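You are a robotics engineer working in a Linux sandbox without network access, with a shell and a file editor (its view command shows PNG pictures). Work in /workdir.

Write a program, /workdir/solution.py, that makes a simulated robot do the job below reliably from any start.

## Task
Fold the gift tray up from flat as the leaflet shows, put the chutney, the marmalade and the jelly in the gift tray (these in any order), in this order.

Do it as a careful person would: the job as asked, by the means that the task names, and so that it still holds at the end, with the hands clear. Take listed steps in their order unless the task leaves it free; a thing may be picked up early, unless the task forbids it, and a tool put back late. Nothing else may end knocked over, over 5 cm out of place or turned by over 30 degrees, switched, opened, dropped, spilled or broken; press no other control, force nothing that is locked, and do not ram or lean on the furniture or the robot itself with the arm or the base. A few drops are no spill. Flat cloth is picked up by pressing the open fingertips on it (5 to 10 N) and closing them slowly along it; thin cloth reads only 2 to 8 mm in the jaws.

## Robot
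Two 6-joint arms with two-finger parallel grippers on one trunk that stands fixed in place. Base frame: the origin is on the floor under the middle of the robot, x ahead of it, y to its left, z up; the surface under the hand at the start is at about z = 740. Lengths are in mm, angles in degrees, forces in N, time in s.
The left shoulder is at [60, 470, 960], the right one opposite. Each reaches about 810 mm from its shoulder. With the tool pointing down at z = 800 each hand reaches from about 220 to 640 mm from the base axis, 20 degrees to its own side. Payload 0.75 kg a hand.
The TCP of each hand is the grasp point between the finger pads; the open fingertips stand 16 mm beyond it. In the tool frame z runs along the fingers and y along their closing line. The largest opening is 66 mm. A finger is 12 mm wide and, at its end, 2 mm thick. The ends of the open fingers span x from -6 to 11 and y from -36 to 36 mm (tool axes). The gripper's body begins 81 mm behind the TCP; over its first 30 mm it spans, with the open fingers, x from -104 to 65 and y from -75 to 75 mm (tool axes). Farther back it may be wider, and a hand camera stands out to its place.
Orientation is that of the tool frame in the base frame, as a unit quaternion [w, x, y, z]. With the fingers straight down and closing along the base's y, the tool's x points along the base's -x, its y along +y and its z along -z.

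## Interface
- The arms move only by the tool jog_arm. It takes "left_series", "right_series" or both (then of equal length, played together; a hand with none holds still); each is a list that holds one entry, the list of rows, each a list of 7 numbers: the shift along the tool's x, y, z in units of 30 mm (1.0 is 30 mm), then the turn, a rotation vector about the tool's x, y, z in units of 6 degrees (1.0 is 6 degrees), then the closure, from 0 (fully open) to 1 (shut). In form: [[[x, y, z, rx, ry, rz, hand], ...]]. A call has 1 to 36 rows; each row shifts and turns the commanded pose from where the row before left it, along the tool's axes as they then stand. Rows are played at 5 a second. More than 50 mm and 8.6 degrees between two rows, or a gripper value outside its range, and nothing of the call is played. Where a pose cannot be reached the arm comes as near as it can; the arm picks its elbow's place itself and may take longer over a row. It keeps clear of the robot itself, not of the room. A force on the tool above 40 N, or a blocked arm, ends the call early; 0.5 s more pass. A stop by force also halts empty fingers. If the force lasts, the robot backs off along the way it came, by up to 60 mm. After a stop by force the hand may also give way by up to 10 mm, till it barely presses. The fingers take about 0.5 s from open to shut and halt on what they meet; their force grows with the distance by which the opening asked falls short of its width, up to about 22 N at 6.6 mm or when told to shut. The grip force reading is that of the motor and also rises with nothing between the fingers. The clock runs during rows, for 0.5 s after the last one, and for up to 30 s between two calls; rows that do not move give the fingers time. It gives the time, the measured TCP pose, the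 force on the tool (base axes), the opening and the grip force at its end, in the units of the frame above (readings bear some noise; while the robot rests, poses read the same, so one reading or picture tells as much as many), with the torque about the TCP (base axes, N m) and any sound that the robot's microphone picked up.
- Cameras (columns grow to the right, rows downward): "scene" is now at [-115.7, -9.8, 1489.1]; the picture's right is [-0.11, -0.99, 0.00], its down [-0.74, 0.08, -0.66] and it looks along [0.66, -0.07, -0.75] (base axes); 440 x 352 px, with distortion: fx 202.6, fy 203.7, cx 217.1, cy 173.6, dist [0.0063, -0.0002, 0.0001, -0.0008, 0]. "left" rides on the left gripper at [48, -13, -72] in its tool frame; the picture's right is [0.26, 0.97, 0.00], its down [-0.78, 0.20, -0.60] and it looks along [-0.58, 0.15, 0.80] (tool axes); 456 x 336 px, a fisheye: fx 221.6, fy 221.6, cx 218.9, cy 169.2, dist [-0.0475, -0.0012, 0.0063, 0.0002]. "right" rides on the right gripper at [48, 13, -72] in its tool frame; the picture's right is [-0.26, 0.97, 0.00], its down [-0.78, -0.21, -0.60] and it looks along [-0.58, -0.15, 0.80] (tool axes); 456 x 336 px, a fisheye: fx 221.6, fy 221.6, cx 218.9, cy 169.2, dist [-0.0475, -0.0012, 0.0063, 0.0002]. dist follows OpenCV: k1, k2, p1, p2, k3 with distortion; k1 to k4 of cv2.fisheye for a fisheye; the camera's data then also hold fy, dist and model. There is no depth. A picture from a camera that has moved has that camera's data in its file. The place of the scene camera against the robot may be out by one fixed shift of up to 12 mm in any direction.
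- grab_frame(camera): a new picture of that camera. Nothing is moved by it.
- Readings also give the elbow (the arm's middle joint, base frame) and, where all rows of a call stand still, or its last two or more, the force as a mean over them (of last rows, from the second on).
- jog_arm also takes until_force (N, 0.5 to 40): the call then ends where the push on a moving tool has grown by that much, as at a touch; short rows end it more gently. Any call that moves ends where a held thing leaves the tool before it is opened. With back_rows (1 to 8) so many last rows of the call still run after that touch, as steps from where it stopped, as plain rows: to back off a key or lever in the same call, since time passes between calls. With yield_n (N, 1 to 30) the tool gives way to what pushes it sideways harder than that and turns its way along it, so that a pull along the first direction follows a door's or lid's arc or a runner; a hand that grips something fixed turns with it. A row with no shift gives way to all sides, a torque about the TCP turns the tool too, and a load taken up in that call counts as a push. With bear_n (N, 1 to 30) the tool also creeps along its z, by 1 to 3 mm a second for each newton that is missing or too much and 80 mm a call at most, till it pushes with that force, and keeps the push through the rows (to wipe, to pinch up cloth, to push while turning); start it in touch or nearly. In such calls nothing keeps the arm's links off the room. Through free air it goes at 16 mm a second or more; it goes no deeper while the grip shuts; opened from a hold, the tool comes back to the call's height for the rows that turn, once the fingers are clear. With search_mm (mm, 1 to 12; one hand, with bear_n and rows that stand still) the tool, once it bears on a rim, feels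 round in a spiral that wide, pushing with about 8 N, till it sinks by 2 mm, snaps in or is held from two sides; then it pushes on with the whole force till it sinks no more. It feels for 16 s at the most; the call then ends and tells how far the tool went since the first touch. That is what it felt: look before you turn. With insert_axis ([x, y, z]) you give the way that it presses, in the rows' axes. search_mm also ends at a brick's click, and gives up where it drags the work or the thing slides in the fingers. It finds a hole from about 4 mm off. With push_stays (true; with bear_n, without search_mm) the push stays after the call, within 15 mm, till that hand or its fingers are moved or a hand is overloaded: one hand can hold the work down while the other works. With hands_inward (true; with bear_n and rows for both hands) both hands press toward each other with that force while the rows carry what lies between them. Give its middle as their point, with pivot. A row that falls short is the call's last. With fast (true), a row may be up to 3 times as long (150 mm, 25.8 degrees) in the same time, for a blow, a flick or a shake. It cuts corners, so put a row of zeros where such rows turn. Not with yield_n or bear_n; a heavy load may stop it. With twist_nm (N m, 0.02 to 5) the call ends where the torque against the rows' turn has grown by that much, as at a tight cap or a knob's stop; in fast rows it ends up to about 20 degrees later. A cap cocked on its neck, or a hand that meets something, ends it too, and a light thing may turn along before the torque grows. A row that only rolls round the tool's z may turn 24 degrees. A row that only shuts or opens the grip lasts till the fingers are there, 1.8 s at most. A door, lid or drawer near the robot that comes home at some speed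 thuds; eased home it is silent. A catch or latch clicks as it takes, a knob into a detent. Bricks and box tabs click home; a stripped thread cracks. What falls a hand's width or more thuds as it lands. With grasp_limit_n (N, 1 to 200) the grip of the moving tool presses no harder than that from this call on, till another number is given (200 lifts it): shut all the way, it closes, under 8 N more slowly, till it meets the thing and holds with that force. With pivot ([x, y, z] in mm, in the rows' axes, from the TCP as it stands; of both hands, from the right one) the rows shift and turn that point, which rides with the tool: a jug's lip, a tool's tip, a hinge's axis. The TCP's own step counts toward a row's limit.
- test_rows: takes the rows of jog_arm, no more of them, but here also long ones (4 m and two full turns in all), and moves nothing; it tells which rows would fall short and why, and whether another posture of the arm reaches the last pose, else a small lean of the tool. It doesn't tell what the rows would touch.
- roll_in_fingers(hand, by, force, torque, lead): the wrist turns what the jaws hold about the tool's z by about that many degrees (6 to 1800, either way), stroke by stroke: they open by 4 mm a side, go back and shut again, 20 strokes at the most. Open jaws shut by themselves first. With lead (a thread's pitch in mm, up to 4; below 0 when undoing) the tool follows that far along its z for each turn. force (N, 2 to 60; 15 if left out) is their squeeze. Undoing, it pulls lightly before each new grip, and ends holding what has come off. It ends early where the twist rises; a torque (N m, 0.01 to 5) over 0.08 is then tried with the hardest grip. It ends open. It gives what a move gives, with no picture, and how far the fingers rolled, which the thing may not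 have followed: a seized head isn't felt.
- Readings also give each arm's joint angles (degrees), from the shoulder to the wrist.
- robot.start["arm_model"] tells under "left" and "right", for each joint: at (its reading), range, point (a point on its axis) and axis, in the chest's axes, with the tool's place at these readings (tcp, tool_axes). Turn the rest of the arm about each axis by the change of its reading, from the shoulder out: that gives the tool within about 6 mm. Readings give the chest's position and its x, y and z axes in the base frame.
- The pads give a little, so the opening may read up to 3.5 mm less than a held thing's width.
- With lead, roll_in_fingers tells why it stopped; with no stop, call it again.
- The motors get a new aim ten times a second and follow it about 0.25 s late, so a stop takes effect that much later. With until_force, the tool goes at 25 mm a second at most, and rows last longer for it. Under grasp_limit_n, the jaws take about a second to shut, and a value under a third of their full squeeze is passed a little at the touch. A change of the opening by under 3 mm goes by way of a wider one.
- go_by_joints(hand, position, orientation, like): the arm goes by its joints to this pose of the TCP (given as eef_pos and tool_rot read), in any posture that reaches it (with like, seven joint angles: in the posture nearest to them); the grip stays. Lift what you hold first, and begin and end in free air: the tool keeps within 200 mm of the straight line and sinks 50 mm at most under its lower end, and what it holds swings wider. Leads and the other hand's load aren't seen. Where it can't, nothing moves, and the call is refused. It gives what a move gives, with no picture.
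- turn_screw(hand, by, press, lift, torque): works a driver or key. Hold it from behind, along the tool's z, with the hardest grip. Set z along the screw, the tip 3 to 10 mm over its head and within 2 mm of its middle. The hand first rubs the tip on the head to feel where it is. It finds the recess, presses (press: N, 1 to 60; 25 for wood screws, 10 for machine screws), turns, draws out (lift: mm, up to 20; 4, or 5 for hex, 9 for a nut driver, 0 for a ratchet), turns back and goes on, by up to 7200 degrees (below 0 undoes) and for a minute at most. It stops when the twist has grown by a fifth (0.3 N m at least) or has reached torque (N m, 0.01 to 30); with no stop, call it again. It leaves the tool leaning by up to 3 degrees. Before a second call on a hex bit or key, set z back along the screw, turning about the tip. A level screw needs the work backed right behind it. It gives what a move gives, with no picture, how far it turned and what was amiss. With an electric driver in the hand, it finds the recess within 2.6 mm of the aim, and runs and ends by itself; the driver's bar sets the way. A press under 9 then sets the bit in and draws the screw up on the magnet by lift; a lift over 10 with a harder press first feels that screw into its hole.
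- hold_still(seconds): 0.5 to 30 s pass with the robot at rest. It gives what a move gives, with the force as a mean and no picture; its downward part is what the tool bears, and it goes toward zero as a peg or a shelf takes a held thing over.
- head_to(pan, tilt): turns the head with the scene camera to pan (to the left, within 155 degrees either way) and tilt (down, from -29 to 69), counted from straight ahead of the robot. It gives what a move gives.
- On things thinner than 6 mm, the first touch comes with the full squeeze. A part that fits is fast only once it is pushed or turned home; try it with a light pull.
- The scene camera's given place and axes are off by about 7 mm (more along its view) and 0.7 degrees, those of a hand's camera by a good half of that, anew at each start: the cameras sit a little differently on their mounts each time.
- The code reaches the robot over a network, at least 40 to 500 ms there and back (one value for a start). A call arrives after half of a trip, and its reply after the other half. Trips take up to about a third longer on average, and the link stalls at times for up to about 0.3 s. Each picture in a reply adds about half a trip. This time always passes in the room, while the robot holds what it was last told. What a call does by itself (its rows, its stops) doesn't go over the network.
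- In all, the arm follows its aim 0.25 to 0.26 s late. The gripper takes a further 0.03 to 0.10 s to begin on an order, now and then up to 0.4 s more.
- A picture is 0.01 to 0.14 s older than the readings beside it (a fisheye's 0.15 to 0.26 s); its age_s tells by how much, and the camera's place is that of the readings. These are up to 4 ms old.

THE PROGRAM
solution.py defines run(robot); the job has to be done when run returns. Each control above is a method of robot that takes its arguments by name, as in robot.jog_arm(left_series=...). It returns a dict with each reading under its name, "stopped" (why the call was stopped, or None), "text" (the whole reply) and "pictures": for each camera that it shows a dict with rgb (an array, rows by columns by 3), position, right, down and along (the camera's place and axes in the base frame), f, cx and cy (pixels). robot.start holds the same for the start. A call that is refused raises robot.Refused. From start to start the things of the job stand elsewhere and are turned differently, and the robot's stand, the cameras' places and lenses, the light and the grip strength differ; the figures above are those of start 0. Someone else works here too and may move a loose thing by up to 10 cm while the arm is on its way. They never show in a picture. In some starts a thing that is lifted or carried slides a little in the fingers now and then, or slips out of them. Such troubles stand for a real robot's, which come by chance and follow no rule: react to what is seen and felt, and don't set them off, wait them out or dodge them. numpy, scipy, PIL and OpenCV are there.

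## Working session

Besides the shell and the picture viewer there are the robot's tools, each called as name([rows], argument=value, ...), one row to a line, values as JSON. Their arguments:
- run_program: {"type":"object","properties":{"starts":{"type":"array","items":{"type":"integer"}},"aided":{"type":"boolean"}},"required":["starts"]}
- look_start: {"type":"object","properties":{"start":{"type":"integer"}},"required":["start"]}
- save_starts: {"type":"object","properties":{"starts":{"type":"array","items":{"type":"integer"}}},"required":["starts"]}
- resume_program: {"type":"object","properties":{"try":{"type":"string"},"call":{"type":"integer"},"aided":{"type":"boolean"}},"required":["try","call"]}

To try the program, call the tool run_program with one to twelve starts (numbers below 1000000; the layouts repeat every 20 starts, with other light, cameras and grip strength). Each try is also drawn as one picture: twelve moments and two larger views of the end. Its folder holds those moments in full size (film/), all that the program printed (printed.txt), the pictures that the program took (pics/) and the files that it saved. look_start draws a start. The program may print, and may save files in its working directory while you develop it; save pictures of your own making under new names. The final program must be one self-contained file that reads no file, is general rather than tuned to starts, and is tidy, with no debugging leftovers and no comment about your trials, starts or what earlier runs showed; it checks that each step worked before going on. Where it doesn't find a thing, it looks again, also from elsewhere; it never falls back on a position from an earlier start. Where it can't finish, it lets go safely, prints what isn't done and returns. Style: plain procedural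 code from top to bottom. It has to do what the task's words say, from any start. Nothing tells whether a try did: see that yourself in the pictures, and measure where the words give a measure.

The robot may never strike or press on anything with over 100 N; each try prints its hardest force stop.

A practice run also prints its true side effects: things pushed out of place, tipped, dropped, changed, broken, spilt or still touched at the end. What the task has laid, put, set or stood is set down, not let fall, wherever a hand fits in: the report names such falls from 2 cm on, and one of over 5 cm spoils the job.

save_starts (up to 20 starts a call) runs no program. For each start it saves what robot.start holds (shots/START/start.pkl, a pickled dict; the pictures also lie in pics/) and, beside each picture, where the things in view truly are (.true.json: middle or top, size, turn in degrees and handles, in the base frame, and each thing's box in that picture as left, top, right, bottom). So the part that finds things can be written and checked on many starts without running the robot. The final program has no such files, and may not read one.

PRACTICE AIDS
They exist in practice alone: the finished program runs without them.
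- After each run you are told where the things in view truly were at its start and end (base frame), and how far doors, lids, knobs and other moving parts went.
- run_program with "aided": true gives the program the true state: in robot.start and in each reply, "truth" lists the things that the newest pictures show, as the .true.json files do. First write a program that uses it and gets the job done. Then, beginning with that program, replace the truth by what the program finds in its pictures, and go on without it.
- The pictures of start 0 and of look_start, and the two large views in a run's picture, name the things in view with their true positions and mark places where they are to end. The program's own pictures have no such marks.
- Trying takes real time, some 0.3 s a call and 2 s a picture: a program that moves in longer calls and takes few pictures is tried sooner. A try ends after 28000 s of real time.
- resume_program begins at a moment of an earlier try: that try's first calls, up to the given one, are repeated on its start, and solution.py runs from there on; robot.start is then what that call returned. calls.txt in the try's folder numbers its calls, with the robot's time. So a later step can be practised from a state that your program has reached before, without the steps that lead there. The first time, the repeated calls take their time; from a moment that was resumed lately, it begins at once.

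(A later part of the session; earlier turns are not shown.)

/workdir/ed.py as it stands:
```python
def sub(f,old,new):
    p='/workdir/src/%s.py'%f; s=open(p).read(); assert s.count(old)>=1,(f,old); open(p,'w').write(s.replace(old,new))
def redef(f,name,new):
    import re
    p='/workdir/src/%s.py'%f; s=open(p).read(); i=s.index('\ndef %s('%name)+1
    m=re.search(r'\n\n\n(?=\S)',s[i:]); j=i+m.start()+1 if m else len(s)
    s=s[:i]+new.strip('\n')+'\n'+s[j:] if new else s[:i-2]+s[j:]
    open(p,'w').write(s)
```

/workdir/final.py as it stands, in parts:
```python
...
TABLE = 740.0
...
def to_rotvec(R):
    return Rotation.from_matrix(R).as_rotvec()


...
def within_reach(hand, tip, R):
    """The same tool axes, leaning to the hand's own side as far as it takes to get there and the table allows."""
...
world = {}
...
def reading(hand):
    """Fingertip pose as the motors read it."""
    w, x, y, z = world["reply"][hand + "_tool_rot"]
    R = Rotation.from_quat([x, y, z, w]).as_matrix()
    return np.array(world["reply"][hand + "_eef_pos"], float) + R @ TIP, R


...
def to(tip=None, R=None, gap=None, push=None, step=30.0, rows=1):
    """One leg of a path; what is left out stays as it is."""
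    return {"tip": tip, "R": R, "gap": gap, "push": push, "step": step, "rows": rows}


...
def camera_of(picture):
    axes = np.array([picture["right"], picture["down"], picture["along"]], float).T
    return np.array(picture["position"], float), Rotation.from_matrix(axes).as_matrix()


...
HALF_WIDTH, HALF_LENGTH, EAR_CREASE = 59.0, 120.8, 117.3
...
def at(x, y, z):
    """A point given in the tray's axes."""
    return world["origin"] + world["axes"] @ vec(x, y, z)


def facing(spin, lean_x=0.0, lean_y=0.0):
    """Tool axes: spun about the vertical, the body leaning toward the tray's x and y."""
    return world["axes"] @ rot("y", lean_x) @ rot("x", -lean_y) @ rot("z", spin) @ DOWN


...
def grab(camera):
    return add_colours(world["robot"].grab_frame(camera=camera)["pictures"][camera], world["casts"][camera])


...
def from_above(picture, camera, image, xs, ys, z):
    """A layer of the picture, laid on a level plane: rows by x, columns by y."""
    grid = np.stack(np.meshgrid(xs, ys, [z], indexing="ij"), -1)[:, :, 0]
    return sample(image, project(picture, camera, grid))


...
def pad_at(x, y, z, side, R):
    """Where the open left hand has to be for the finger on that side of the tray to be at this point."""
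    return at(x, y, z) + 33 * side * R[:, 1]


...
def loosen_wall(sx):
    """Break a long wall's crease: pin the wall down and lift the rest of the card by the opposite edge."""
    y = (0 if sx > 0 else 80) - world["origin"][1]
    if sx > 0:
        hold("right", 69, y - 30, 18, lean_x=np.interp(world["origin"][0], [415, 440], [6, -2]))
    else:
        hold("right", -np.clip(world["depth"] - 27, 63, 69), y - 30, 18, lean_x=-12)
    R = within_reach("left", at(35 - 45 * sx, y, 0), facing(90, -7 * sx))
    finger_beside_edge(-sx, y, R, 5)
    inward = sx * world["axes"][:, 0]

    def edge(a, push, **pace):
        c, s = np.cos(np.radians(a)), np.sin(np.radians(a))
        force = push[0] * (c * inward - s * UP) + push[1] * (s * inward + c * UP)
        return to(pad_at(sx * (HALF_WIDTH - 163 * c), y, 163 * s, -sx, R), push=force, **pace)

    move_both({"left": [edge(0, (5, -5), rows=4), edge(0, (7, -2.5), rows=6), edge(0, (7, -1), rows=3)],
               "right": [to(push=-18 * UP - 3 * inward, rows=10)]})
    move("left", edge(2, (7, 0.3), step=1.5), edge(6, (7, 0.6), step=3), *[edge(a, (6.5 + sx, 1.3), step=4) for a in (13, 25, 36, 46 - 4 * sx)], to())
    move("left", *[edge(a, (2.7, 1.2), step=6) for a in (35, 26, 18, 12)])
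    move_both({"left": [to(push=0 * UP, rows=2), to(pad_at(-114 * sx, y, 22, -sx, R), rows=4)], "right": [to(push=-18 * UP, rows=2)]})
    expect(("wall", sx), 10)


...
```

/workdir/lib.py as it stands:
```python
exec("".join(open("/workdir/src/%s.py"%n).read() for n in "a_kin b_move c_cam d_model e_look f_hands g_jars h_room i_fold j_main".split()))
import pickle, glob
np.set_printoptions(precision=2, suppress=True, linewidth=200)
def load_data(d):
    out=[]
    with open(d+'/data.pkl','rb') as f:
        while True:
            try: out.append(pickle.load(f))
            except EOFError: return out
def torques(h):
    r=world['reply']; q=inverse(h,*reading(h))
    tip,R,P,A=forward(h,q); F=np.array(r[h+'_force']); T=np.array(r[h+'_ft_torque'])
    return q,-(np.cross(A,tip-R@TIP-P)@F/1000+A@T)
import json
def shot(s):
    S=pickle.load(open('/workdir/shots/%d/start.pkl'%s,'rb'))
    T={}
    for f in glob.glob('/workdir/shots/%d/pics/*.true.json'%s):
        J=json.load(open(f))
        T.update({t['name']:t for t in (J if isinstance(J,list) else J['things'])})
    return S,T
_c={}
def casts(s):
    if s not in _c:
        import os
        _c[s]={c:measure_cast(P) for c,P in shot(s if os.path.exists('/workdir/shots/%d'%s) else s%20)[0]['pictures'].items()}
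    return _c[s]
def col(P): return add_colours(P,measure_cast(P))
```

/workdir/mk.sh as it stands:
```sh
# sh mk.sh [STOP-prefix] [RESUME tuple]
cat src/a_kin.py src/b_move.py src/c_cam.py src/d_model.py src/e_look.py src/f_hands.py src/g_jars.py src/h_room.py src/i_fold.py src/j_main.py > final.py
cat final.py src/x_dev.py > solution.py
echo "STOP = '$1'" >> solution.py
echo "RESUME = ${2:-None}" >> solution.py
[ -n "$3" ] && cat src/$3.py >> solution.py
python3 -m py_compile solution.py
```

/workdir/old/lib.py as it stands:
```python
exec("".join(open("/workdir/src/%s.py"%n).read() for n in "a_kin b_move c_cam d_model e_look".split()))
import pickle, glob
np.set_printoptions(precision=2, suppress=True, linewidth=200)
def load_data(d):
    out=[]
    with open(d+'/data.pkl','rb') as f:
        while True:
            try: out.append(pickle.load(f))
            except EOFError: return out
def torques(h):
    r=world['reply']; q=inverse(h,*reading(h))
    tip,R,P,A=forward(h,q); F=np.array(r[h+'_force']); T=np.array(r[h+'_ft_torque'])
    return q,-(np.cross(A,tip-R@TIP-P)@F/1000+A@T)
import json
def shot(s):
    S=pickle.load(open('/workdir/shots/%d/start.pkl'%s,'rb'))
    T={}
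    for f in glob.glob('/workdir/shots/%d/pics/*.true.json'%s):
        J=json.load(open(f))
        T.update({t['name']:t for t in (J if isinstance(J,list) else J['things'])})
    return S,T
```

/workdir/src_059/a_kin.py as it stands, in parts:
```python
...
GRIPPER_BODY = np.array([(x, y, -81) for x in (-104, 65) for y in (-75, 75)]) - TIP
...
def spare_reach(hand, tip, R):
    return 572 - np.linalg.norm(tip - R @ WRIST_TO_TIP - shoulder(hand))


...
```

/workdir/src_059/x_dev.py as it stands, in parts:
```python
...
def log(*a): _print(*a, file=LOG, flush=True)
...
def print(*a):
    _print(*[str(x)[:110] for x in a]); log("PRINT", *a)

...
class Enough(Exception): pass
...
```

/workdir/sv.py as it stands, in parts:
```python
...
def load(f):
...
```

run_program(starts=[225,216], aided=true)

```text
start 225: the program ran to its end; ended at 684 s after 278 calls; force stops 0; side effects: none; picture: runs/068_start225/film.png
truly, at the start (base frame, mm): gift tray middle [503.0, 22.0, 741.0], turned -79.0 degrees; chutney middle [574.0, 400.0, 771.0], turned 115.0 degrees; gift tray inside top [507.0, 23.0, 743.0], turned -79.0 degrees; marmalade middle [320.0, 33.0, 771.0], turned 25.0 degrees; jelly middle [353.0, -216.0, 771.0], turned -105.0 degrees; gift tray left front ear middle [396.0, 146.0, 741.0], turned to -0.0 degrees (shut 90.0, open 0.0); gift tray left inner wall middle [464.0, 213.0, 741.0], turned to -0.0 degrees (shut 90.0, open 0.0); gift tray left wall top middle [469.0, 188.0, 741.0], turned to -0.0 degrees (shut 90.0, open 0.0); gift tray left outer wall middle [475.0, 162.0, 741.0], turned to 0.0 degrees (shut 90.0, open 0.0); gift tray right front ear middle [452.0, -134.0, 741.0], turned to 0.0 degrees (shut 90.0,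 open 0.0); gift tray front wall middle [423.0, 6.0, 741.0], turned to -0.0 degrees (shut 90.0, open 0.0); gift tray left back ear middle [553.0, 178.0, 741.0], turned to 0.0 degrees (shut 90.0, open 0.0); gift tray right outer wall middle [531.0, -119.0, 741.0], turned to 0.0 degrees (shut 90.0, open 0.0); gift tray right wall top middle [536.0, -144.0, 741.0], turned to -0.0 degrees (shut 90.0, open 0.0); gift tray right inner wall middle [541.0, -169.0, 741.0], turned to -0.0 degrees (shut 90.0, open 0.0); gift tray back wall middle [583.0, 38.0, 741.0], turned to -0.0 degrees (shut 90.0, open 0.0)
truly, at the end (base frame, mm): gift tray middle [427.0, 16.0, 742.0], turned -87.0 degrees; chutney middle [574.0, 400.0, 771.0], turned 115.0 degrees; gift tray inside top [431.0, 17.0, 743.0], turned -87.0 degrees; marmalade middle [366.0, 341.0, 771.0], turned 60.0 degrees; jelly middle [365.0, -325.0, 771.0], turned -122.0 degrees; gift tray left inner wall middle [417.0, 211.0, 742.0], turned to -0.0 degrees (shut 90.0, open 0.0); gift tray left wall top middle [418.0, 186.0, 742.0], turned to -0.0 degrees (shut 90.0, open 0.0); gift tray left outer wall middle [419.0, 160.0, 742.0], turned to 0.2 degrees (shut 90.0, open 0.0); gift tray left back ear middle [500.0, 163.0, 742.0], turned to 0.1 degrees (shut 90.0, open 0.0); gift tray left front ear middle [339.0, 155.0, 742.0], turned to 0.2 degrees (shut 90.0, open 0.0); gift tray back wall middle [509.0, 21.0, 741.0], turned to 0.1 degrees (shut 90.0, open 0.0); gift tray front wall middle [345.0, 12.0, 742.0], turned to -0.2 degrees (shut 90.0, open 0.0); gift tray right outer wall middle [435.0, -127.0, 742.0], turned to 0.1 degrees (shut 90.0, open 0.0); gift tray right back ear middle [515.0, -122.0, 742.0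], turned to 0.2 degrees (shut 90.0, open 0.0); gift tray right front ear middle [354.0, -131.0, 742.0], turned to 0.1 degrees (shut 90.0, open 0.0); gift tray right inner wall middle [437.0, -178.0, 742.0], turned to 0.0 degrees (shut 90.0, open 0.0)
truly, parts that move: gift tray left front ear turns from 90 (shut) to 0 (open) degrees: -0 at the start, -0 to 0.2 on the way, 0.2 at the end; gift tray left inner wall turns from 90 (shut) to 0 (open) degrees: -0 at the start, -0 to -0 on the way, -0 at the end; gift tray left wall top turns from 90 (shut) to 0 (open) degrees: -0 at the start, -0 to -0 on the way, -0 at the end; gift tray left outer wall turns from 90 (shut) to 0 (open) degrees: 0 at the start, 0 to 0.2 on the way, 0.2 at the end; gift tray right front ear turns from 90 (shut) to 0 (open) degrees: 0 at the start, 0 to 0.1 on the way, 0.1 at the end; gift tray front wall turns from 90 (shut) to 0 (open) degrees: -0 at the start, -0.2 to 0.1 on the way, -0.2 at the end; gift tray left back ear turns from 90 (shut) to 0 (open) degrees: 0 at the start, 0 to 0.1 on the way, 0.1 at the end; gift tray right outer wall turns from 90 (shut) to 0 (open) degrees: 0 at the start, 0 to 0.1 on the way, 0.1 at the end
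loosen the far wall: not done yet
loosen the far wall: not done yet
loosen the far wall: not done yet
loosen the far wall: not done yet
loosen the far wall: not done yet
loosen the far wall: not done yet
Stopped: could not loosen the far wall. Not done: folding the tray, putting the chutney in, putting the marmal

start 216: the program ran to its end; ended at 1329 s after 469 calls; force stops 0; side effects: none; picture: runs/068_start216/film.png
truly, at the start (base frame, mm): gift tray middle [479.0, -101.0, 741.0], turned -90.0 degrees; chutney middle [476.0, 433.0, 771.0], turned 82.0 degrees; gift tray inside top [483.0, -101.0, 743.0], turned -90.0 degrees; marmalade middle [663.0, -235.0, 771.0], turned 56.0 degrees; jelly middle [519.0, -345.0, 771.0], turned 169.0 degrees; gift tray right inner wall middle [477.0, -295.0, 741.0], turned to -0.0 degrees (shut 90.0, open 0.0); gift tray right wall top middle [478.0, -270.0, 741.0], turned to -0.0 degrees (shut 90.0, open 0.0); gift tray right outer wall middle [478.0, -244.0, 741.0], turned to 0.0 degrees (shut 90.0, open 0.0); gift tray left front ear middle [399.0, 43.0, 741.0], turned to -0.0 degrees (shut 90.0, open 0.0); gift tray right front ear middle [397.0, -243.0, 741.0], turned to 0.0 degrees (shut 90.0, open 0.0); gift tray right back ear middle [558.0, -244.0, 741.0], turned to -0.0 degrees (shut 90.0, open 0.0); gift tray left inner wall middle [480.0, 94.0, 741.0], turned to -0.0 degrees (shut 90.0, open 0.0); gift tray left wall top middle [479.0, 69.0, 741.0], turned to -0.0 degrees (shut 90.0, open 0.0); gift tray left outer wall middle [479.0, 43.0, 741.0], turned to 0.0 degrees (shut 90.0, open 0.0); gift tray front wall middle [397.0, -100.0, 741.0], turned to -0.0 degrees (shut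 90.0, open 0.0); gift tray left back ear middle [560.0, 42.0, 741.0], turned to 0.0 degrees (shut 90.0, open 0.0)
truly, at the end (base frame, mm): gift tray middle [425.0, 9.0, 741.0], turned -94.0 degrees; chutney middle [429.0, 77.0, 774.0], turned 41.0 degrees; gift tray inside top [429.0, 8.0, 743.0], turned -94.0 degrees; marmalade middle [424.0, 5.0, 774.0], turned 85.0 degrees; jelly middle [419.0, -58.0, 774.0], turned -143.0 degrees; gift tray left wall top middle [433.0, 126.0, 786.0], turned to 89.8 degrees (shut 90.0, open 0.0); gift tray right wall top middle [417.0, -109.0, 786.0], turned to 93.5 degrees (shut 90.0, open 0.0); gift tray left outer wall middle [433.0, 129.0, 764.0], turned to 89.3 degrees (shut 90.0, open 0.0); gift tray right front ear middle [383.0, -106.0, 763.0], turned to 89.5 degrees (shut 90.0, open 0.0); gift tray left inner wall middle [433.0, 122.0, 764.0], turned to 89.3 degrees (shut 90.0, open 0.0); gift tray right outer wall middle [416.0, -112.0, 764.0], turned to 89.4 degrees (shut 90.0, open 0.0); gift tray right inner wall middle [417.0, -105.0, 764.0], turned to 85.6 degrees (shut 90.0, open 0.0); gift tray left back ear middle [467.0, 124.0, 764.0], turned to 89.5 degrees (shut 90.0, open 0.0)
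truly, parts that move: gift tray right inner wall turns from 90 (shut) to 0 (open) degrees: -0 at the start, -0 to 102.7 on the way, 85.6 at the end; gift tray right wall top turns from 90 (shut) to 0 (open) degrees: -0 at the start, -0 to 98.8 on the way, 93.5 at the end; gift tray right outer wall turns from 90 (shut) to 0 (open) degrees: 0 at the start, 0 to 89.7 on the way, 89.4 at the end; gift tray left front ear turns from 90 (shut) to 0 (open) degrees: -0 at the start, -77.4 to 172 on the way, 89.5 at the end; gift tray right front ear turns from 90 (shut) to 0 (open) degrees: 0 at the start, -77.4 to 170.5 on the way, 89.5 at the end; gift tray right back ear turns from 90 (shut) to 0 (open) degrees: -0 at the start, -77.1 to 172 on the way, 89.5 at the end; gift tray left inner wall turns from 90 (shut) to 0 (open) degrees: -0 at the start, -0 to 110.9 on the way, 89.3 at the end; gift tray left wall top turns from 90 (shut) to 0 (open) degrees: -0 at the start, -0.1 to 99.2 on the way, 89.8 at the end
The tray is folded and holds the three jars.
```

```bash
cd /workdir && for s in 225 216; do echo $s; grep "survey [0-9]" runs/068_start$s/log.txt | cut -c1-80 | head -4; done; grep -A9 -m1 "finger_beside" runs/068_start225/log.txt | cut -c1-120; cat > t54.py <<'E'
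from sv import *
ims=[]
for s in (225,216):
    S=load('runs/068_start%d/snap_001.pkl'%s); P=grab('left')
    f=sorted(glob.glob('runs/068_start%d/snap_*'%s))[8]; S=load(f); print(world['edge'])
    V=world['view']; cam=camera_of(V)
    xs=np.arange(520,150,-2.);ys=np.arange(400,-400,-2.)
    top=np.dstack([from_above(V,cam,V['rgb'][...,c].astype('f4'),xs,ys,TABLE) for c in (2,1,0)]).astype('u1')
    top[int((520-world['edge'])/2),:30]=(0,255,0)
    ims.append(np.hstack([cv2.resize(P['rgb'][::-1,::-1,::-1],(380,280)),cv2.resize(top,(605,280))]))
cv2.imwrite('v/a.png',np.vstack(ims))
E
python3 t54.py
```

```text
225
  survey 2 err[-9  3 -2] depth 212 [ -1 -11] [-8  7] [-10  13] 
  survey 15 err[-8  5 -2] depth 137 [ -1 -11] [-3  3] [-17  17] 
  survey 21 err[-8  6 -2] depth 137 [ -1 -11] [-3  3] [-17  17] 
  survey 28 err[-8  5 -2] depth 138 [ -1 -11] [-3  3] [-17  17] 
216
  survey 4 err[ 5 -3 -2] depth 155 [18  3] [-43   6] [6 5] 
  survey 17 err[7 2 3] depth 104 [-17   8] [ 2 -2] [ 1 -1] 
  survey 22 err[7 2 3] depth 92 [-17   8] [ 2 -2] [ 1 -1] 
  survey 28 err[7 3 3] depth 93 [-17   8] [ 2 -2] [ 1 -1] 
#82 finger_beside_edge:3 l[-83 -19 15] e[-3 -1 -3] w66 | 
  look 18 l 102 0.90 err[ 4 10 -1] dz1.4 tw [-1.1 -1.5] 
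#84 touch:2 l[-78 -20 5] e[-1 -3 3] w66 | 
#85 touch:9 l[-78 -20 3] e[-1 -3 0] w66 | 
  touch l 1.4
#86 loosen_wall:16 l[-71 -20 3] e[0 -2 0] w66 r[61 -61 3] e[0 0 0] w0 | 
#87 loosen_wall:18 l[5 5 109] e[34 23 -3] w66 | 
#88 loosen_wall:19 l[-51 -11 39] e[16 7 2] w66 | 
#89 loosen_wall:20 l[-83 -17 24] e[-2 1 -1] w66 r[59 -61 3] e[-2 0 0] w0 | 
#90 inspect:2 l[-17 151 103] e[-17 -39 18] w66 r[-152 -451 220] e[0 -2 0] w66 | 
282.06280961903315
328.31714960329145
```

View /workdir/v/a.png

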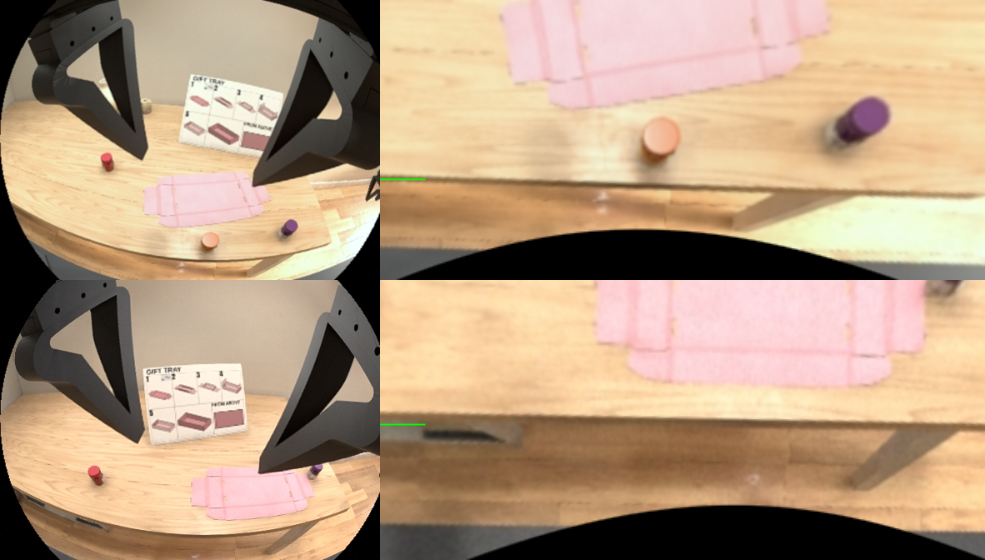

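```bash
cd /workdir && cat > t55.py <<'E'
import glob,pickle,re,numpy as np
from lib import *
rows=[]
for d in sorted(glob.glob('runs/0[456]*_start*')):
    if int(d[5:8])<43: continue
    try: L=open(d+'/log.txt').read().split('\n'); R=load_data(d)
    except: continue
    if sum(l.startswith('#') for l in L)!=len(R): continue
    step='';k=0;at_=None
    for l in L:
        if l.startswith('=='): step=l
        m=re.search(r'@\[ *(\d+) +(-?\d+) +(-?\d+)',l)
        if m: at_=[int(x) for x in m.groups()]
        if l.startswith('  touch l'): t=float(l.split()[-1])
        if l.startswith('#'):
            r,a=R[k];k+=1
            if 'loosen the far' in step:
                if 'touch:9 l' in l: p0=[int(x) for x in re.findall(r'-?\d+',l.split(' l')[1])[:3]]; r0=r
                if 'loosen_wall' in l and ' r[' in l and re.search(r'l\[-?\d+ -?\d+ -?\d\]',l): p1=[int(x) for x in re.findall(r'-?\d+',l.split(' l[')[1])[:3]]; r1=r; a1=a; nxt=k
                elif 'loosen_wall' in l and k==nxt+1:
                    F=re.search(r'F=(\d+)',l); F=int(F[1]) if F else 0
                    dp=np.array(r1['left_eef_pos'])-r0['left_eef_pos']
                    rows.append((F,d[5:8]+'_'+d[14:],at_,t,p0[0],p1[0],dp.round(1).tolist(),np.round(r1['left_force']).astype(int).tolist(),np.degrees(to_rotvec(a1['left']['twist'])).round(1).tolist()))
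print(len(rows),sum(r[0]<20 for r in rows))
for r in rows:
    if r[0]<20: print(*r)
print()
for r in [r for r in rows if r[0]>=20][::3]: print(*r)
E
python3 t55.py | tr -d ','
```

```text
74 22
5 043_148 [401 5 4] 2.2 -76 -70 [6.1 0.8 -0.2] [-12 -1 -2] [3.1 -2.3 -2.0]
0 044_156 [436 0 0] 0.0 -79 -72 [7.3 2.3 0.1] [-20 12 -3] [3.7 -2.9 -3.0]
0 044_156 [436 0 0] -4.0 -77 -71 [6.5 -1.1 0.2] [-11 -2 -1] [3.7 -2.4 -3.0]
5 048_182 [391 15 -4] -1.3 -75 -70 [4.8 -0.5 -0.4] [-15 7 -1] [-1.5 2.6 5.9]
4 048_187 [395 -12 2] 1.8 -75 -71 [4.5 1.1 0.0] [-13 0 -2] [1.5 -2.1 -0.4]
5 048_188 [404 1 3] 2.1 -75 -70 [4.8 1.8 0.2] [-16 5 -2] [3.2 -2.1 -1.3]
0 057_236 [435 10 2] -4.3 -78 -72 [5.5 -1.0 0.6] [-13 0 2] [3.6 -2.8 -3.8]
0 057_236 [435 10 2] -1.6 -77 -71 [6.6 -0.3 0.9] [-12 -2 -1] [3.7 -2.1 -3.8]
0 057_236 [436 10 -1] -2.0 -76 -70 [6.1 0.5 0.9] [-12 -1 2] [3.8 -2.1 -3.8]
0 057_236 [436 10 -1] -2.3 -77 -71 [6.2 -0.3 0.7] [-14 1 -1] [3.7 -2.1 -3.8]
0 057_236 [436 10 -1] -2.5 -77 -71 [5.5 -0.1 0.7] [-14 3 1] [3.6 -2.1 -3.8]
0 057_236 [436 10 -1] -2.1 -76 -71 [5.3 0.3 0.6] [-12 1 0] [3.6 -2.2 -3.8]
3 059_187 [394 -5 2] 1.1 -76 -71 [5.6 0.5 0.0] [-15 4 -2] [1.6 -2.3 -0.5]
3 059_224 [413 1 -4] 1.3 -76 -71 [5.7 2.7 -0.6] [-12 1 -2] [-0.8 1.7 -1.6]
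4 067_187 [396 -3 4] 3.1 -75 -70 [5.5 1.5 0.0] [-14 5 -2] [1.6 -1.8 -6.8]
5 067_225 [403 8 6] 1.2 -76 -71 [5.1 -0.4 -0.3] [-13 0 -2] [-1.0 -1.7 -2.1]
0 068_225 [428 17 4] 1.4 -78 -71 [6.4 0.5 0.1] [-10 -6 -2] [-1.1 -1.5 -0.0]
0 068_225 [428 17 4] 1.1 -79 -71 [7.4 0.0 0.7] [-8 -7 -3] [-1.0 -1.6 0.0]
0 068_225 [428 17 4] 1.6 -78 -71 [7.0 -1.5 0.4] [-11 -4 -2] [-1.0 -1.7 0.0]
0 068_225 [428 17 4] 1.4 -78 -72 [5.6 -2.2 0.1] [-13 -1 -3] [-1.0 -1.8 0.0]
0 068_225 [428 17 4] 1.1 -77 -72 [4.7 -0.5 0.3] [-13 0 -2] [-1.0 -1.8 -0.0]
0 068_225 [428 17 4] 1.1 -78 -71 [6.6 0.0 0.2] [-10 -3 -2] [-1.0 -1.8 0.0]

49 043_109 [414 -2 0] 1.7 -77 -72 [5.4 0.2 -0.5] [-15 5 -2] [-1.6 3.4 3.9]
41 043_143 [404 6 4] 2.2 -75 -71 [3.9 1.5 0.8] [-16 5 -3] [0.3 2.1 2.0]
43 043_146 [415 8 6] 1.8 -76 -70 [5.6 2.2 1.1] [-18 9 -2] [-1.0 3.1 2.7]
42 043_150 [416 1 -7] 4.1 -73 -70 [4.2 2.3 0.1] [-14 5 -2] [1.2 1.5 2.4]
49 044_160 [427 -2 -2] 2.6 -75 -71 [3.9 2.0 -0.6] [-16 6 -2] [-0.1 -1.0 0.2]
42 044_166 [413 3 5] 0.8 -76 -70 [6.1 1.9 -0.5] [-15 6 -2] [-1.1 3.4 4.2]
49 044_174 [414 -3 0] 2.1 -77 -71 [6.2 2.0 -0.2] [-15 5 -2] [-0.8 0.4 5.4]
42 044_178 [408 0 4] 1.4 -74 -71 [3.8 -0.2 0.3] [-11 -3 -3] [3.4 -3.7 -5.0]
42 048_181 [423 10 4] 1.4 -78 -71 [6.4 0.9 0.2] [-14 2 -2] [0.5 -5.3 -1.7]
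48 048_184 [421 -1 -3] 1.5 -76 -70 [6.1 2.3 -0.2] [-17 10 0] [-1.2 2.1 -0.6]
49 048_187 [416 -10 2] 2.5 -76 -64 [12.1 3.7 0.5] [-14 5 -2] [2.1 -1.6 -0.4]
42 048_190 [421 4 -7] 4.1 -73 -69 [3.7 1.2 -0.3] [-16 7 -1] [1.0 1.5 2.0]
46 058_216 [445 14 0] -4.0 -78 -68 [10.2 0.7 0.9] [-13 3 -2] [3.7 -2.6 -2.7]
49 059_187 [415 -4 2] 2.9 -76 -66 [10.5 2.5 0.1] [-10 -2 -2] [2.1 -1.8 -0.5]
47 059_224 [431 -3 -4] 0.5 -76 -67 [9.6 1.2 -0.4] [-9 -5 -2] [-1.5 1.3 -1.6]
46 059_256 [445 16 -2] -3.6 -78 -68 [9.3 -0.2 0.7] [-10 -2 -1] [3.8 -2.0 -2.3]
49 067_187 [417 -3 4] 2.7 -77 -65 [11.6 2.2 0.8] [-11 0 -1] [1.9 -1.7 -6.8]
46 068_216 [434 14 -2] -4.1 -78 -68 [9.6 0.0 0.7] [-16 7 0] [3.5 -2.5 0.0]
```

```bash
cd /workdir && sed -n '/survey 15/,/survey 21/p' runs/068_start225/log.txt | cut -c1-120 | head -22; echo; sed -n '/survey 15/,/survey 26/p' runs/067_start225/log.txt | grep "loosen_wall\|look\|touch" | grep -v look_round| cut -c1-120 | head -34; python3 sv.py 2 1.5 068:225:17,18
```

```text
  survey 15 err[-8  5 -2] depth 137 [ -1 -11] [-3  3] [-17  17] 
#75 hover:3 r[66 -50 74] e[-3 2 -1] w66 | 
  look 16 r 86 1.00 err[-9 -8  5] dz7.6 tw [2.8 1.9] 
#77 hold:4 r[71 -50 18] e[2 2 3] w0 | 
#78 touch:2 r[71 -51 5] e[2 1 4] w0 | 
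#79 touch:9 r[70 -51 3] e[1 1 0] w0 | 
  touch r 1.9
#80 hover:3 l[-73 -22 73] e[-2 0 0] w66 | 
  look 17 l 123 0.98 err[ 5 10 -2] dz1.5 tw [-1.  -1.4] 
#82 finger_beside_edge:3 l[-83 -19 15] e[-3 -1 -3] w66 | 
  look 18 l 102 0.90 err[ 4 10 -1] dz1.4 tw [-1.1 -1.5] 
#84 touch:2 l[-78 -20 5] e[-1 -3 3] w66 | 
#85 touch:9 l[-78 -20 3] e[-1 -3 0] w66 | 
  touch l 1.4
#86 loosen_wall:16 l[-71 -20 3] e[0 -2 0] w66 r[61 -61 3] e[0 0 0] w0 | 
#87 loosen_wall:18 l[5 5 109] e[34 23 -3] w66 | 
#88 loosen_wall:19 l[-51 -11 39] e[16 7 2] w66 | 
#89 loosen_wall:20 l[-83 -17 24] e[-2 1 -1] w66 r[59 -61 3] e[-2 0 0] w0 | 
#90 inspect:2 l[-17 151 103] e[-17 -39 18] w66 r[-152 -451 220] e[0 -2 0] w66 | 
#91 inspect:2 l[-2 191 83] e[-2 1 -2] w66 r[-152 -451 219] e[0 -2 -1] w66 | 
  look 19 l 146 0.91 err[-7  6 -2] dz2.5 tw [-0.3 -1.9] F=1(0)
PRINT loosen the far wall: not done yet

  look 16 r 94 1.00 err[-4 -2 -2] dz7.5 tw [2.6 1.6] 
#81 touch:2 r[72 -43 6] e[3 1 5] w0 | 
#82 touch:9 r[71 -44 3] e[2 0 0] w0 | 
  touch r 2.5
  look 17 l 127 1.00 err[ 5  9 -4] dz1.5 tw [-0.9 -1.6] 
  look 18 l 110 1.00 err[ 4  7 -4] dz1.2 tw [-1.  -1.7] 
#87 touch:2 l[-76 -11 5] e[0 1 3] w66 | 
#88 touch:9 l[-76 -11 4] e[0 1 0] w66 | 
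  touch l 1.2
#89 loosen_wall:16 l[-71 -12 4] e[0 1 0] w66 r[64 -52 3] e[2 -1 0] w0 | 
#90 loosen_wall:18 l[7 10 113] e[36 23 0] w66 | F=5 
#91 loosen_wall:19 l[-51 -5 41] e[17 8 3] w66 | 
#92 loosen_wall:20 l[-81 -10 26] e[0 3 0] w66 r[60 -50 3] e[-3 1 0] w0 | 
  look 19 l 151 0.92 err[-14   7  -4] dz1.2 tw [-0.4 -1.7] F=6(7)
  look 21 l 149 0.90 err[-14   6  -4] dz1.7 tw [-0.5 -1.4] F=6(7)
  look 22 r 92 1.00 err[-4 -1 -2] dz6.3 tw [2.8 1.5] 
#114 touch:2 r[72 -42 4] e[3 1 3] w0 | 
#115 touch:9 r[71 -42 3] e[2 1 0] w0 | 
  touch r 1.2
  look 23 l 103 0.76 err[ 2 33 -4] dz1.8 tw [-0.7 -2. ] 
  look 24 l 84 0.76 err[-3 40 -4] dz0.9 tw [-0.8 -2.1] 
#121 touch:2 l[-77 -10 5] e[0 1 3] w66 | F=3 
#122 touch:9 l[-77 -10 4] e[-1 1 0] w66 | 
  touch l 0.7
#123 loosen_wall:16 l[-66 -9 4] e[6 2 0] w66 r[70 -83 3] e[2 -1 0] w0 | 
#124 loosen_wall:18 l[-13 -3 112] e[17 8 -1] w66 | N=4 F=47 Ro=3 Lo=2 @[423 9 5] 
#125 loosen_wall:19 l[-58 -7 39] e[10 5 1] w66 | N=1 F=18 @[406 8 5] 
#126 loosen_wall:20 l[-81 -10 25] e[0 1 -1] w66 r[69 -83 3] e[1 0 0] w0 | F=13 
  look 25 l 137 0.96 err[-15   5  -4] dz0.8 tw [-0.4 -2.1] F=14(15)
```

View /workdir/v/a.png

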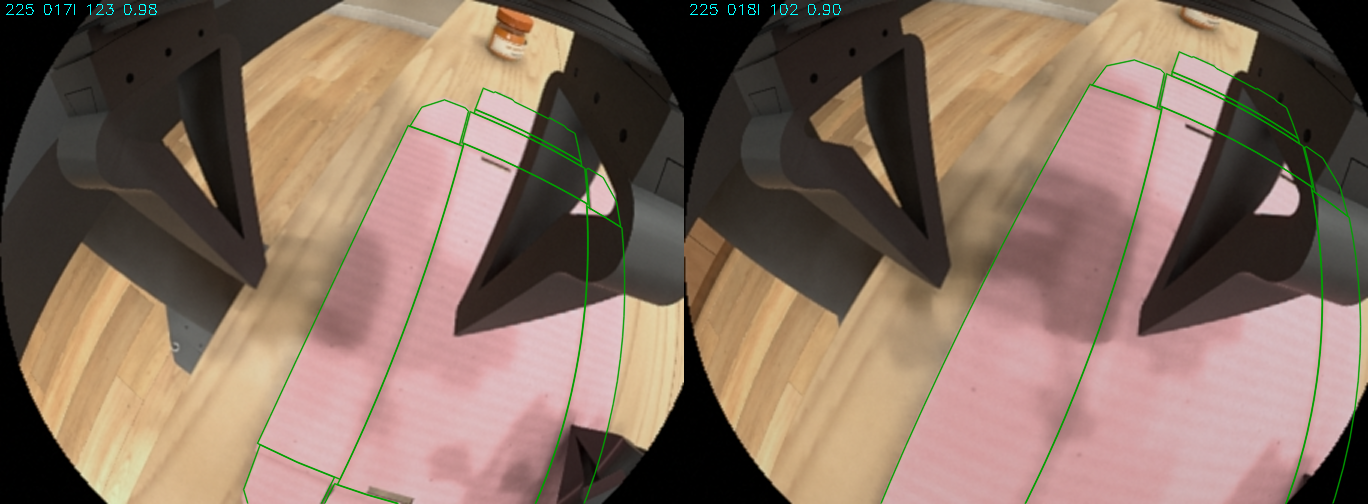

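```bash
cd /workdir && python3 - <<'E'
s=open('t55.py').read()
s=s.replace("rows.append((F,d[5:8]+'_'+d[14:],at_,t,","world['reply']=r1; tp,Rr=reading('left'); Rt=a1['left']['twist']@Rr; rows.append((F,round(np.degrees(np.arctan2(-Rt[1,2],-Rt[2,2])),1),round(np.degrees(np.arcsin(Rt[2,1])),1),round((GRIPPER_BODY@Rt[2]).min()),round(spare_reach('left',tp,Rr)),d[5:8]+'_'+d[14:],t,p1[0])) or (")
s=s.replace(".round(1).tolist()))\nprint",".round(1).tolist())\nprint")
s=s[:s.index('for r in rows:')]+"rows.sort(key=lambda r:r[1])\nprint(' | '.join(' '.join(map(str,r)) for r in rows))"
open('t56.py','w').write(s)
E
python3 t56.py; grep -n "GRIPPER_BODY =" src/a_kin.py
```

```text
74 22
43 -3.0 -5.6 87 31 048_186 1.0 -71 | 49 -2.3 -6.0 87 36 048_183 0.9 -71 | 41 -1.5 -6.4 87 47 043_143 2.2 -71 | 43 -1.3 -5.5 89 34 043_146 1.8 -70 | 49 -1.3 -6.4 87 46 048_189 2.4 -71 | 42 -1.2 -5.2 89 35 044_166 0.8 -70 | 5 -1.2 -5.1 88 49 048_182 -1.3 -70 | 49 -0.9 -5.7 88 42 043_109 1.7 -72 | 45 -0.8 -7.0 86 78 048_182 -0.3 -64 | 42 -0.5 -6.3 87 46 043_144 1.1 -70 | 3 -0.4 -6.5 87 43 059_224 1.3 -71 | 47 -0.1 -7.4 86 53 059_224 0.5 -67 | 48 -0.0 -6.9 87 54 044_162 0.7 -70 | 48 0.0 -7.1 86 46 059_259 -0.1 -70 | 49 0.1 -6.3 88 45 044_179 -0.3 -70 | 42 0.2 -8.3 84 57 044_178 1.4 -71 | 48 0.2 -5.8 89 48 048_184 1.5 -70 | 47 0.3 -6.4 88 53 043_142 0.3 -71 | 49 0.3 -7.8 85 90 048_187 2.5 -64 | 50 0.5 -6.3 87 44 044_177 -0.2 -71 | 49 0.5 -8.0 84 83 059_187 2.9 -66 | 42 0.8 -7.1 87 65 043_150 4.1 -70 | 50 0.9 -8.0 84 62 043_147 1.3 -70 | 5 0.9 -7.3 84 56 043_148 2.2 -70 | 48 0.9 -7.1 85 55 043_154 2.9 -70 | 49 0.9 -6.7 86 57 044_174 2.1 -71 | 3 0.9 -8.1 83 59 059_187 1.1 -71 | 49 0.9 -7.7 84 84 067_187 2.7 -65 | 42 1.0 -7.0 86 53 044_172 2.9 -70 | 5 1.0 -7.8 83 57 048_188 2.1 -70 | 4 1.1 -8.1 83 60 048_187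 1.8 -71 | 42 1.1 -7.8 86 66 048_190 4.1 -69 | 51 1.2 -7.2 84 45 043_111 -0.0 -71 | 49 1.5 -6.7 85 51 044_160 2.6 -71 | 50 1.5 -7.5 82 96 048_188 3.3 -65 | 4 1.7 -7.7 84 59 067_187 3.1 -70 | 48 1.8 -7.1 84 48 048_180 0.4 -70 | 49 1.8 -6.3 85 44 059_220 -0.4 -71 | 47 1.8 -7.2 82 76 067_225 0.7 -66 | 42 1.9 -8.0 84 74 044_175 4.7 -69 | 49 2.0 -7.6 81 98 043_148 2.6 -65 | 5 2.2 -6.6 83 44 067_225 1.2 -71 | 42 2.3 -7.3 82 52 048_191 0.7 -71 | 49 2.9 -7.0 82 51 059_253 2.2 -70 | 42 3.3 -7.2 81 50 044_173 1.1 -71 | 46 4.9 -7.9 76 71 068_216 -4.1 -68 | 42 5.2 -6.4 76 54 044_161 0.6 -71 | 46 5.6 -8.0 74 67 058_216 -4.0 -68 | 46 5.6 -8.3 74 76 058_236 -1.5 -68 | 48 5.6 -8.6 73 75 059_236 -1.8 -68 | 42 5.7 -6.3 77 50 043_145 1.6 -71 | 42 5.8 -6.1 76 50 048_185 0.1 -72 | 47 6.1 -8.1 73 74 059_276 -3.6 -68 | 43 6.4 -5.9 74 45 059_221 -0.2 -70 | 0 6.7 -7.5 73 67 044_156 0.0 -72 | 46 6.7 -7.7 72 72 058_156 -3.5 -69 | 42 6.8 -6.9 73 63 048_181 1.4 -71 | 46 6.8 -7.6 72 77 058_256 -3.4 -68 | 46 7.0 -7.6 72 76 059_256 -3.6 -68 | 0 7.7 -7.5 71 69 044_156 -4.0 -71 | 0 7.7 -9.1 68 69 057_236 -4.3 -72 | 0 7.8 -7.9 71 73 057_236 -2.5 -71 | 0 7.9 -8.3 70 75 057_236 -2.0 -70 | 0 7.9 -8.0 70 74 057_236 -2.3 -71 | 48 8.0 -7.3 71 69 044_156 -3.8 -70 | 0 8.0 -8.1 70 75 057_236 -2.1 -71 | 0 8.7 -7.7 68 75 057_236 -1.6 -71 | 0 9.0 -5.4 69 57 068_225 1.6 -71 | 0 9.1 -5.4 69 56 068_225 1.4 -71 | 0 9.1 -5.4 69 58 068_225 1.1 -71 | 0 9.1 -5.3 69 55 068_225 1.1 -72 | 0 9.1 -5.6 69 57 068_225 1.1 -71 | 0 9.3 -5.5 68 55 068_225 1.4 -72 | 50 9.9 -7.5 66 63 067_216 4.3 -70
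29:GRIPPER_BODY = np.array([(x, y, -81) for x in (-104, 65) for y in (-75, 75)]) - TIP
```

```bash
cd /workdir && cat > mkstage.py <<'E'
import sys,pickle
run,snap,call=sys.argv[1],int(sys.argv[2]),int(sys.argv[3])
S=pickle.load(open('runs/%s/snap_%03d.pkl'%(run,snap),'rb'))
d=pickle.load(open('runs/%s/stage2.pkl'%run,'rb'))[2]; d.update(n=call,snaps=snap-1,A=S['A'],T=S['T'])
pickle.dump((S['world'],S['arms'],d),open('runs/%s/stage%d.pkl'%(run,call),'wb'))
E
python3 mkstage.py 068_start225 16 75; python3 - <<'E'
from ed import *
sub('i_fold','''    R = within_reach("left", at(35 - 45 * sx, y, 0), facing(90, -7 * sx))
''','''    R = within_reach("left", at(10 - 70 * sx, y, 0), facing(90, -7 * sx))
''')
sub('i_fold','''        return to(pad_at(sx * (HALF_WIDTH - 163 * c), y, 163 * s, -sx, R), push=force, **pace)
''','''        tip = pad_at(sx * (HALF_WIDTH - 163 * c), y, 163 * s, -sx, R)
        return to(tip, within_reach("left", tip + 19 * inward, R), push=force, **pace)
''')
E
cat > src/y7.py <<'E'
def fold_tray():
    loosen_wall(1)
    raise Enough()
E
sh mk.sh "" '("068_start225",75)' y7
```

```text
(no output)
```

resume_program(try="068_start225", call=75, aided=true)

```text
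start 225: the program ran to its end; ended at 188 s after 15 calls; force stops 0; side effects: gift tray back is still touched; picture: runs/069_start225/film.png
truly, at the start (base frame, mm): gift tray middle [503.0, 22.0, 741.0], turned -79.0 degrees; chutney middle [574.0, 400.0, 771.0], turned 115.0 degrees; gift tray inside top [507.0, 23.0, 743.0], turned -79.0 degrees; marmalade middle [320.0, 33.0, 771.0], turned 25.0 degrees; jelly middle [353.0, -216.0, 771.0], turned -105.0 degrees; gift tray left front ear middle [396.0, 146.0, 741.0], turned to -0.0 degrees (shut 90.0, open 0.0); gift tray left inner wall middle [464.0, 213.0, 741.0], turned to -0.0 degrees (shut 90.0, open 0.0); gift tray left wall top middle [469.0, 188.0, 741.0], turned to -0.0 degrees (shut 90.0, open 0.0); gift tray left outer wall middle [475.0, 162.0, 741.0], turned to 0.0 degrees (shut 90.0, open 0.0); gift tray right front ear middle [452.0, -134.0, 741.0], turned to 0.0 degrees (shut 90.0, open 0.0); gift tray front wall middle [423.0, 6.0, 741.0], turned to -0.0 degrees (shut 90.0, open 0.0); gift tray left back ear middle [553.0, 178.0, 741.0], turned to 0.0 degrees (shut 90.0, open 0.0); gift tray right outer wall middle [531.0, -119.0, 741.0], turned to 0.0 degrees (shut 90.0, open 0.0); gift tray right wall top middle [536.0, -144.0, 741.0], turned to -0.0 degrees (shut 90.0, open 0.0); gift tray right inner wall middle [541.0, -169.0, 741.0], turned to -0.0 degrees (shut 90.0, open 0.0); gift tray back wall middle [583.0, 38.0, 741.0], turned to -0.0 degrees (shut 90.0, open 0.0)
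truly, at the end (base frame, mm): gift tray middle [426.0, 16.0, 747.0], turned -86.0 degrees; chutney middle [574.0, 400.0, 771.0], turned 115.0 degrees; gift tray inside top [430.0, 16.0, 748.0], turned -86.0 degrees; marmalade middle [366.0, 341.0, 771.0], turned 60.0 degrees; jelly middle [365.0, -325.0, 771.0], turned -122.0 degrees; gift tray front wall middle [345.0, 10.0, 755.0], turned to 0.7 degrees (shut 90.0, open 0.0); gift tray back wall middle [507.0, 21.0, 741.0], turned to 5.3 degrees (shut 90.0, open 0.0); gift tray right back ear middle [516.0, -121.0, 742.0], turned to 0.3 degrees (shut 90.0, open 0.0); gift tray right outer wall middle [436.0, -127.0, 747.0], turned to 1.1 degrees (shut 90.0, open 0.0); gift tray right wall top middle [438.0, -153.0, 748.0], turned to 0.2 degrees (shut 90.0, open 0.0); gift tray right front ear middle [356.0, -133.0, 755.0], turned to 0.0 degrees (shut 90.0, open 0.0); gift tray right inner wall middle [440.0, -179.0, 749.0], turned to 0.1 degrees (shut 90.0, open 0.0); gift tray left front ear middle [336.0, 153.0, 755.0], turned to 0.0 degrees (shut 90.0, open 0.0); gift tray left outer wall middle [416.0, 159.0, 747.0], turned to 0.8 degrees (shut 90.0, open 0.0); gift tray left wall top middle [414.0, 185.0, 748.0], turned to -0.0 degrees (shut 90.0, open 0.0); gift tray left back ear middle [495.0, 164.0, 742.0], turned to 0.1 degrees (shut 90.0, open 0.0)
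truly, parts that move: gift tray left front ear turns from 90 (shut) to 0 (open) degrees: -0 at the start, -0 to -0 on the way, 0 at the end; gift tray left inner wall turns from 90 (shut) to 0 (open) degrees: -0 at the start, -0 to -0 on the way, -0 at the end; gift tray left wall top turns from 90 (shut) to 0 (open) degrees: -0 at the start, -0 to -0 on the way, -0 at the end; gift tray left outer wall turns from 90 (shut) to 0 (open) degrees: 0 at the start, 0 to 0.8 on the way, 0.8 at the end; gift tray right front ear turns from 90 (shut) to 0 (open) degrees: 0 at the start, 0 to 0 on the way, 0 at the end; gift tray front wall turns from 90 (shut) to 0 (open) degrees: -0 at the start, -0 to 0.7 on the way, 0.7 at the end; gift tray left back ear turns from 90 (shut) to 0 (open) degrees: 0 at the start, 0 to 0.1 on the way, 0.1 at the end; gift tray right outer wall turns from 90 (shut) to 0 (open) degrees: 0 at the start, 0 to 1.1 on the way, 1.1 at the end
```

```bash
cd /workdir && sed "s/loosen the far/loosen the near/; s/r'F=/r'N=/" t56.py > t57.py && python3 t57.py | tr '|' '\n' | awk '{print $1,$2,$6}' | tr '\n' '|'; echo; cat runs/04[3-8]*/printed.txt runs/05[5-9]*/printed.txt | cut -c1-50 | sed 's/row [0-9]* .*//' | sort | uniq -c | sort -rn | head -14; cat runs/069*/log.txt | cut -c1-110 | tail -8
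```

```text
50 1 |42 2.6 044_166|40 3.4 043_146|39 3.7 044_178|39 5.8 043_143|38 6.4 043_147|39 7.1 048_189|39 7.1 048_191|39 7.6 043_109|39 7.6 048_183|39 8.1 059_187|39 8.2 048_187|38 8.7 044_177|39 12.4 044_172|42 12.4 044_174|38 12.9 043_148|40 12.9 043_154|40 13.0 067_187|40 13.2 048_180|38 13.3 059_221|39 13.9 044_160|39 14.2 067_225|40 14.3 048_182|39 14.3 048_188|39 14.7 044_162|39 14.9 048_184|39 15.2 043_144|40 15.2 048_181|39 15.4 059_220|40 15.8 043_142|40 16.0 059_253|38 17.2 044_179|39 17.3 048_185|18 17.3 048_186|39 17.5 044_175|37 17.6 059_259|38 18.6 043_150|39 19.6 059_224|39 19.7 043_145|38 20.5 048_190|38 21.0 044_173|27 23.2 068_216|37 24.1 058_236|37 25.4 058_216|38 25.4 059_236|38 25.8 059_276|38 27.9 058_256|39 28.0 058_156|38 29.1 067_216|39 29.7 044_156|39 29.9 059_256|
     65 The tray is folded and holds the three jars.
     17 loosen the far wall: not done yet
     15 put the marmalade in: the marmalade has been moved
     11 raise the far wall: stopped in 
      9 raise the near wall: the left camera doesn't make 
      7 put the jelly in: the jelly is not in the right ha
      6 roll the right end in: stopped in 
      6 roll the right end in: a pose is out of reach
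      6 raise the near wall: stopped in 
      6 loosen the far wall: there is no free place for th
      6 loosen the far wall: the tray or a jar is not to b
      5 roll the left end in: not done yet
      5 put the marmalade in: the right camera doesn't see
      5 put the marmalade in: the marmalade is out of reac
#85 touch:2 l[-77 -20 6] e[-1 -1 4] w66 | 
#86 touch:9 l[-77 -19 4] e[-1 -1 0] w66 | 
  touch l 1.9
#87 loosen_wall:17 l[-72 -19 4] e[0 -1 0] w66 r[63 -63 3] e[0 -1 0] w0 | 
#88 loosen_wall:19 l[4 6 104] e[34 24 -9] w66 | F=5 
#89 loosen_wall:20 l[-52 -11 38] e[16 7 1] w66 | 
#90 loosen_wall:21 l[-83 -19 25] e[-1 -1 0] w66 r[60 -62 3] e[-3 1 0] w0 | 
END t=188 N=1 F=5 nr=0 nl=0 fr=0 fl=0 Ro=1 Rr=0 Ri=0 Lo=1 Lr=-0 Li=-0
```

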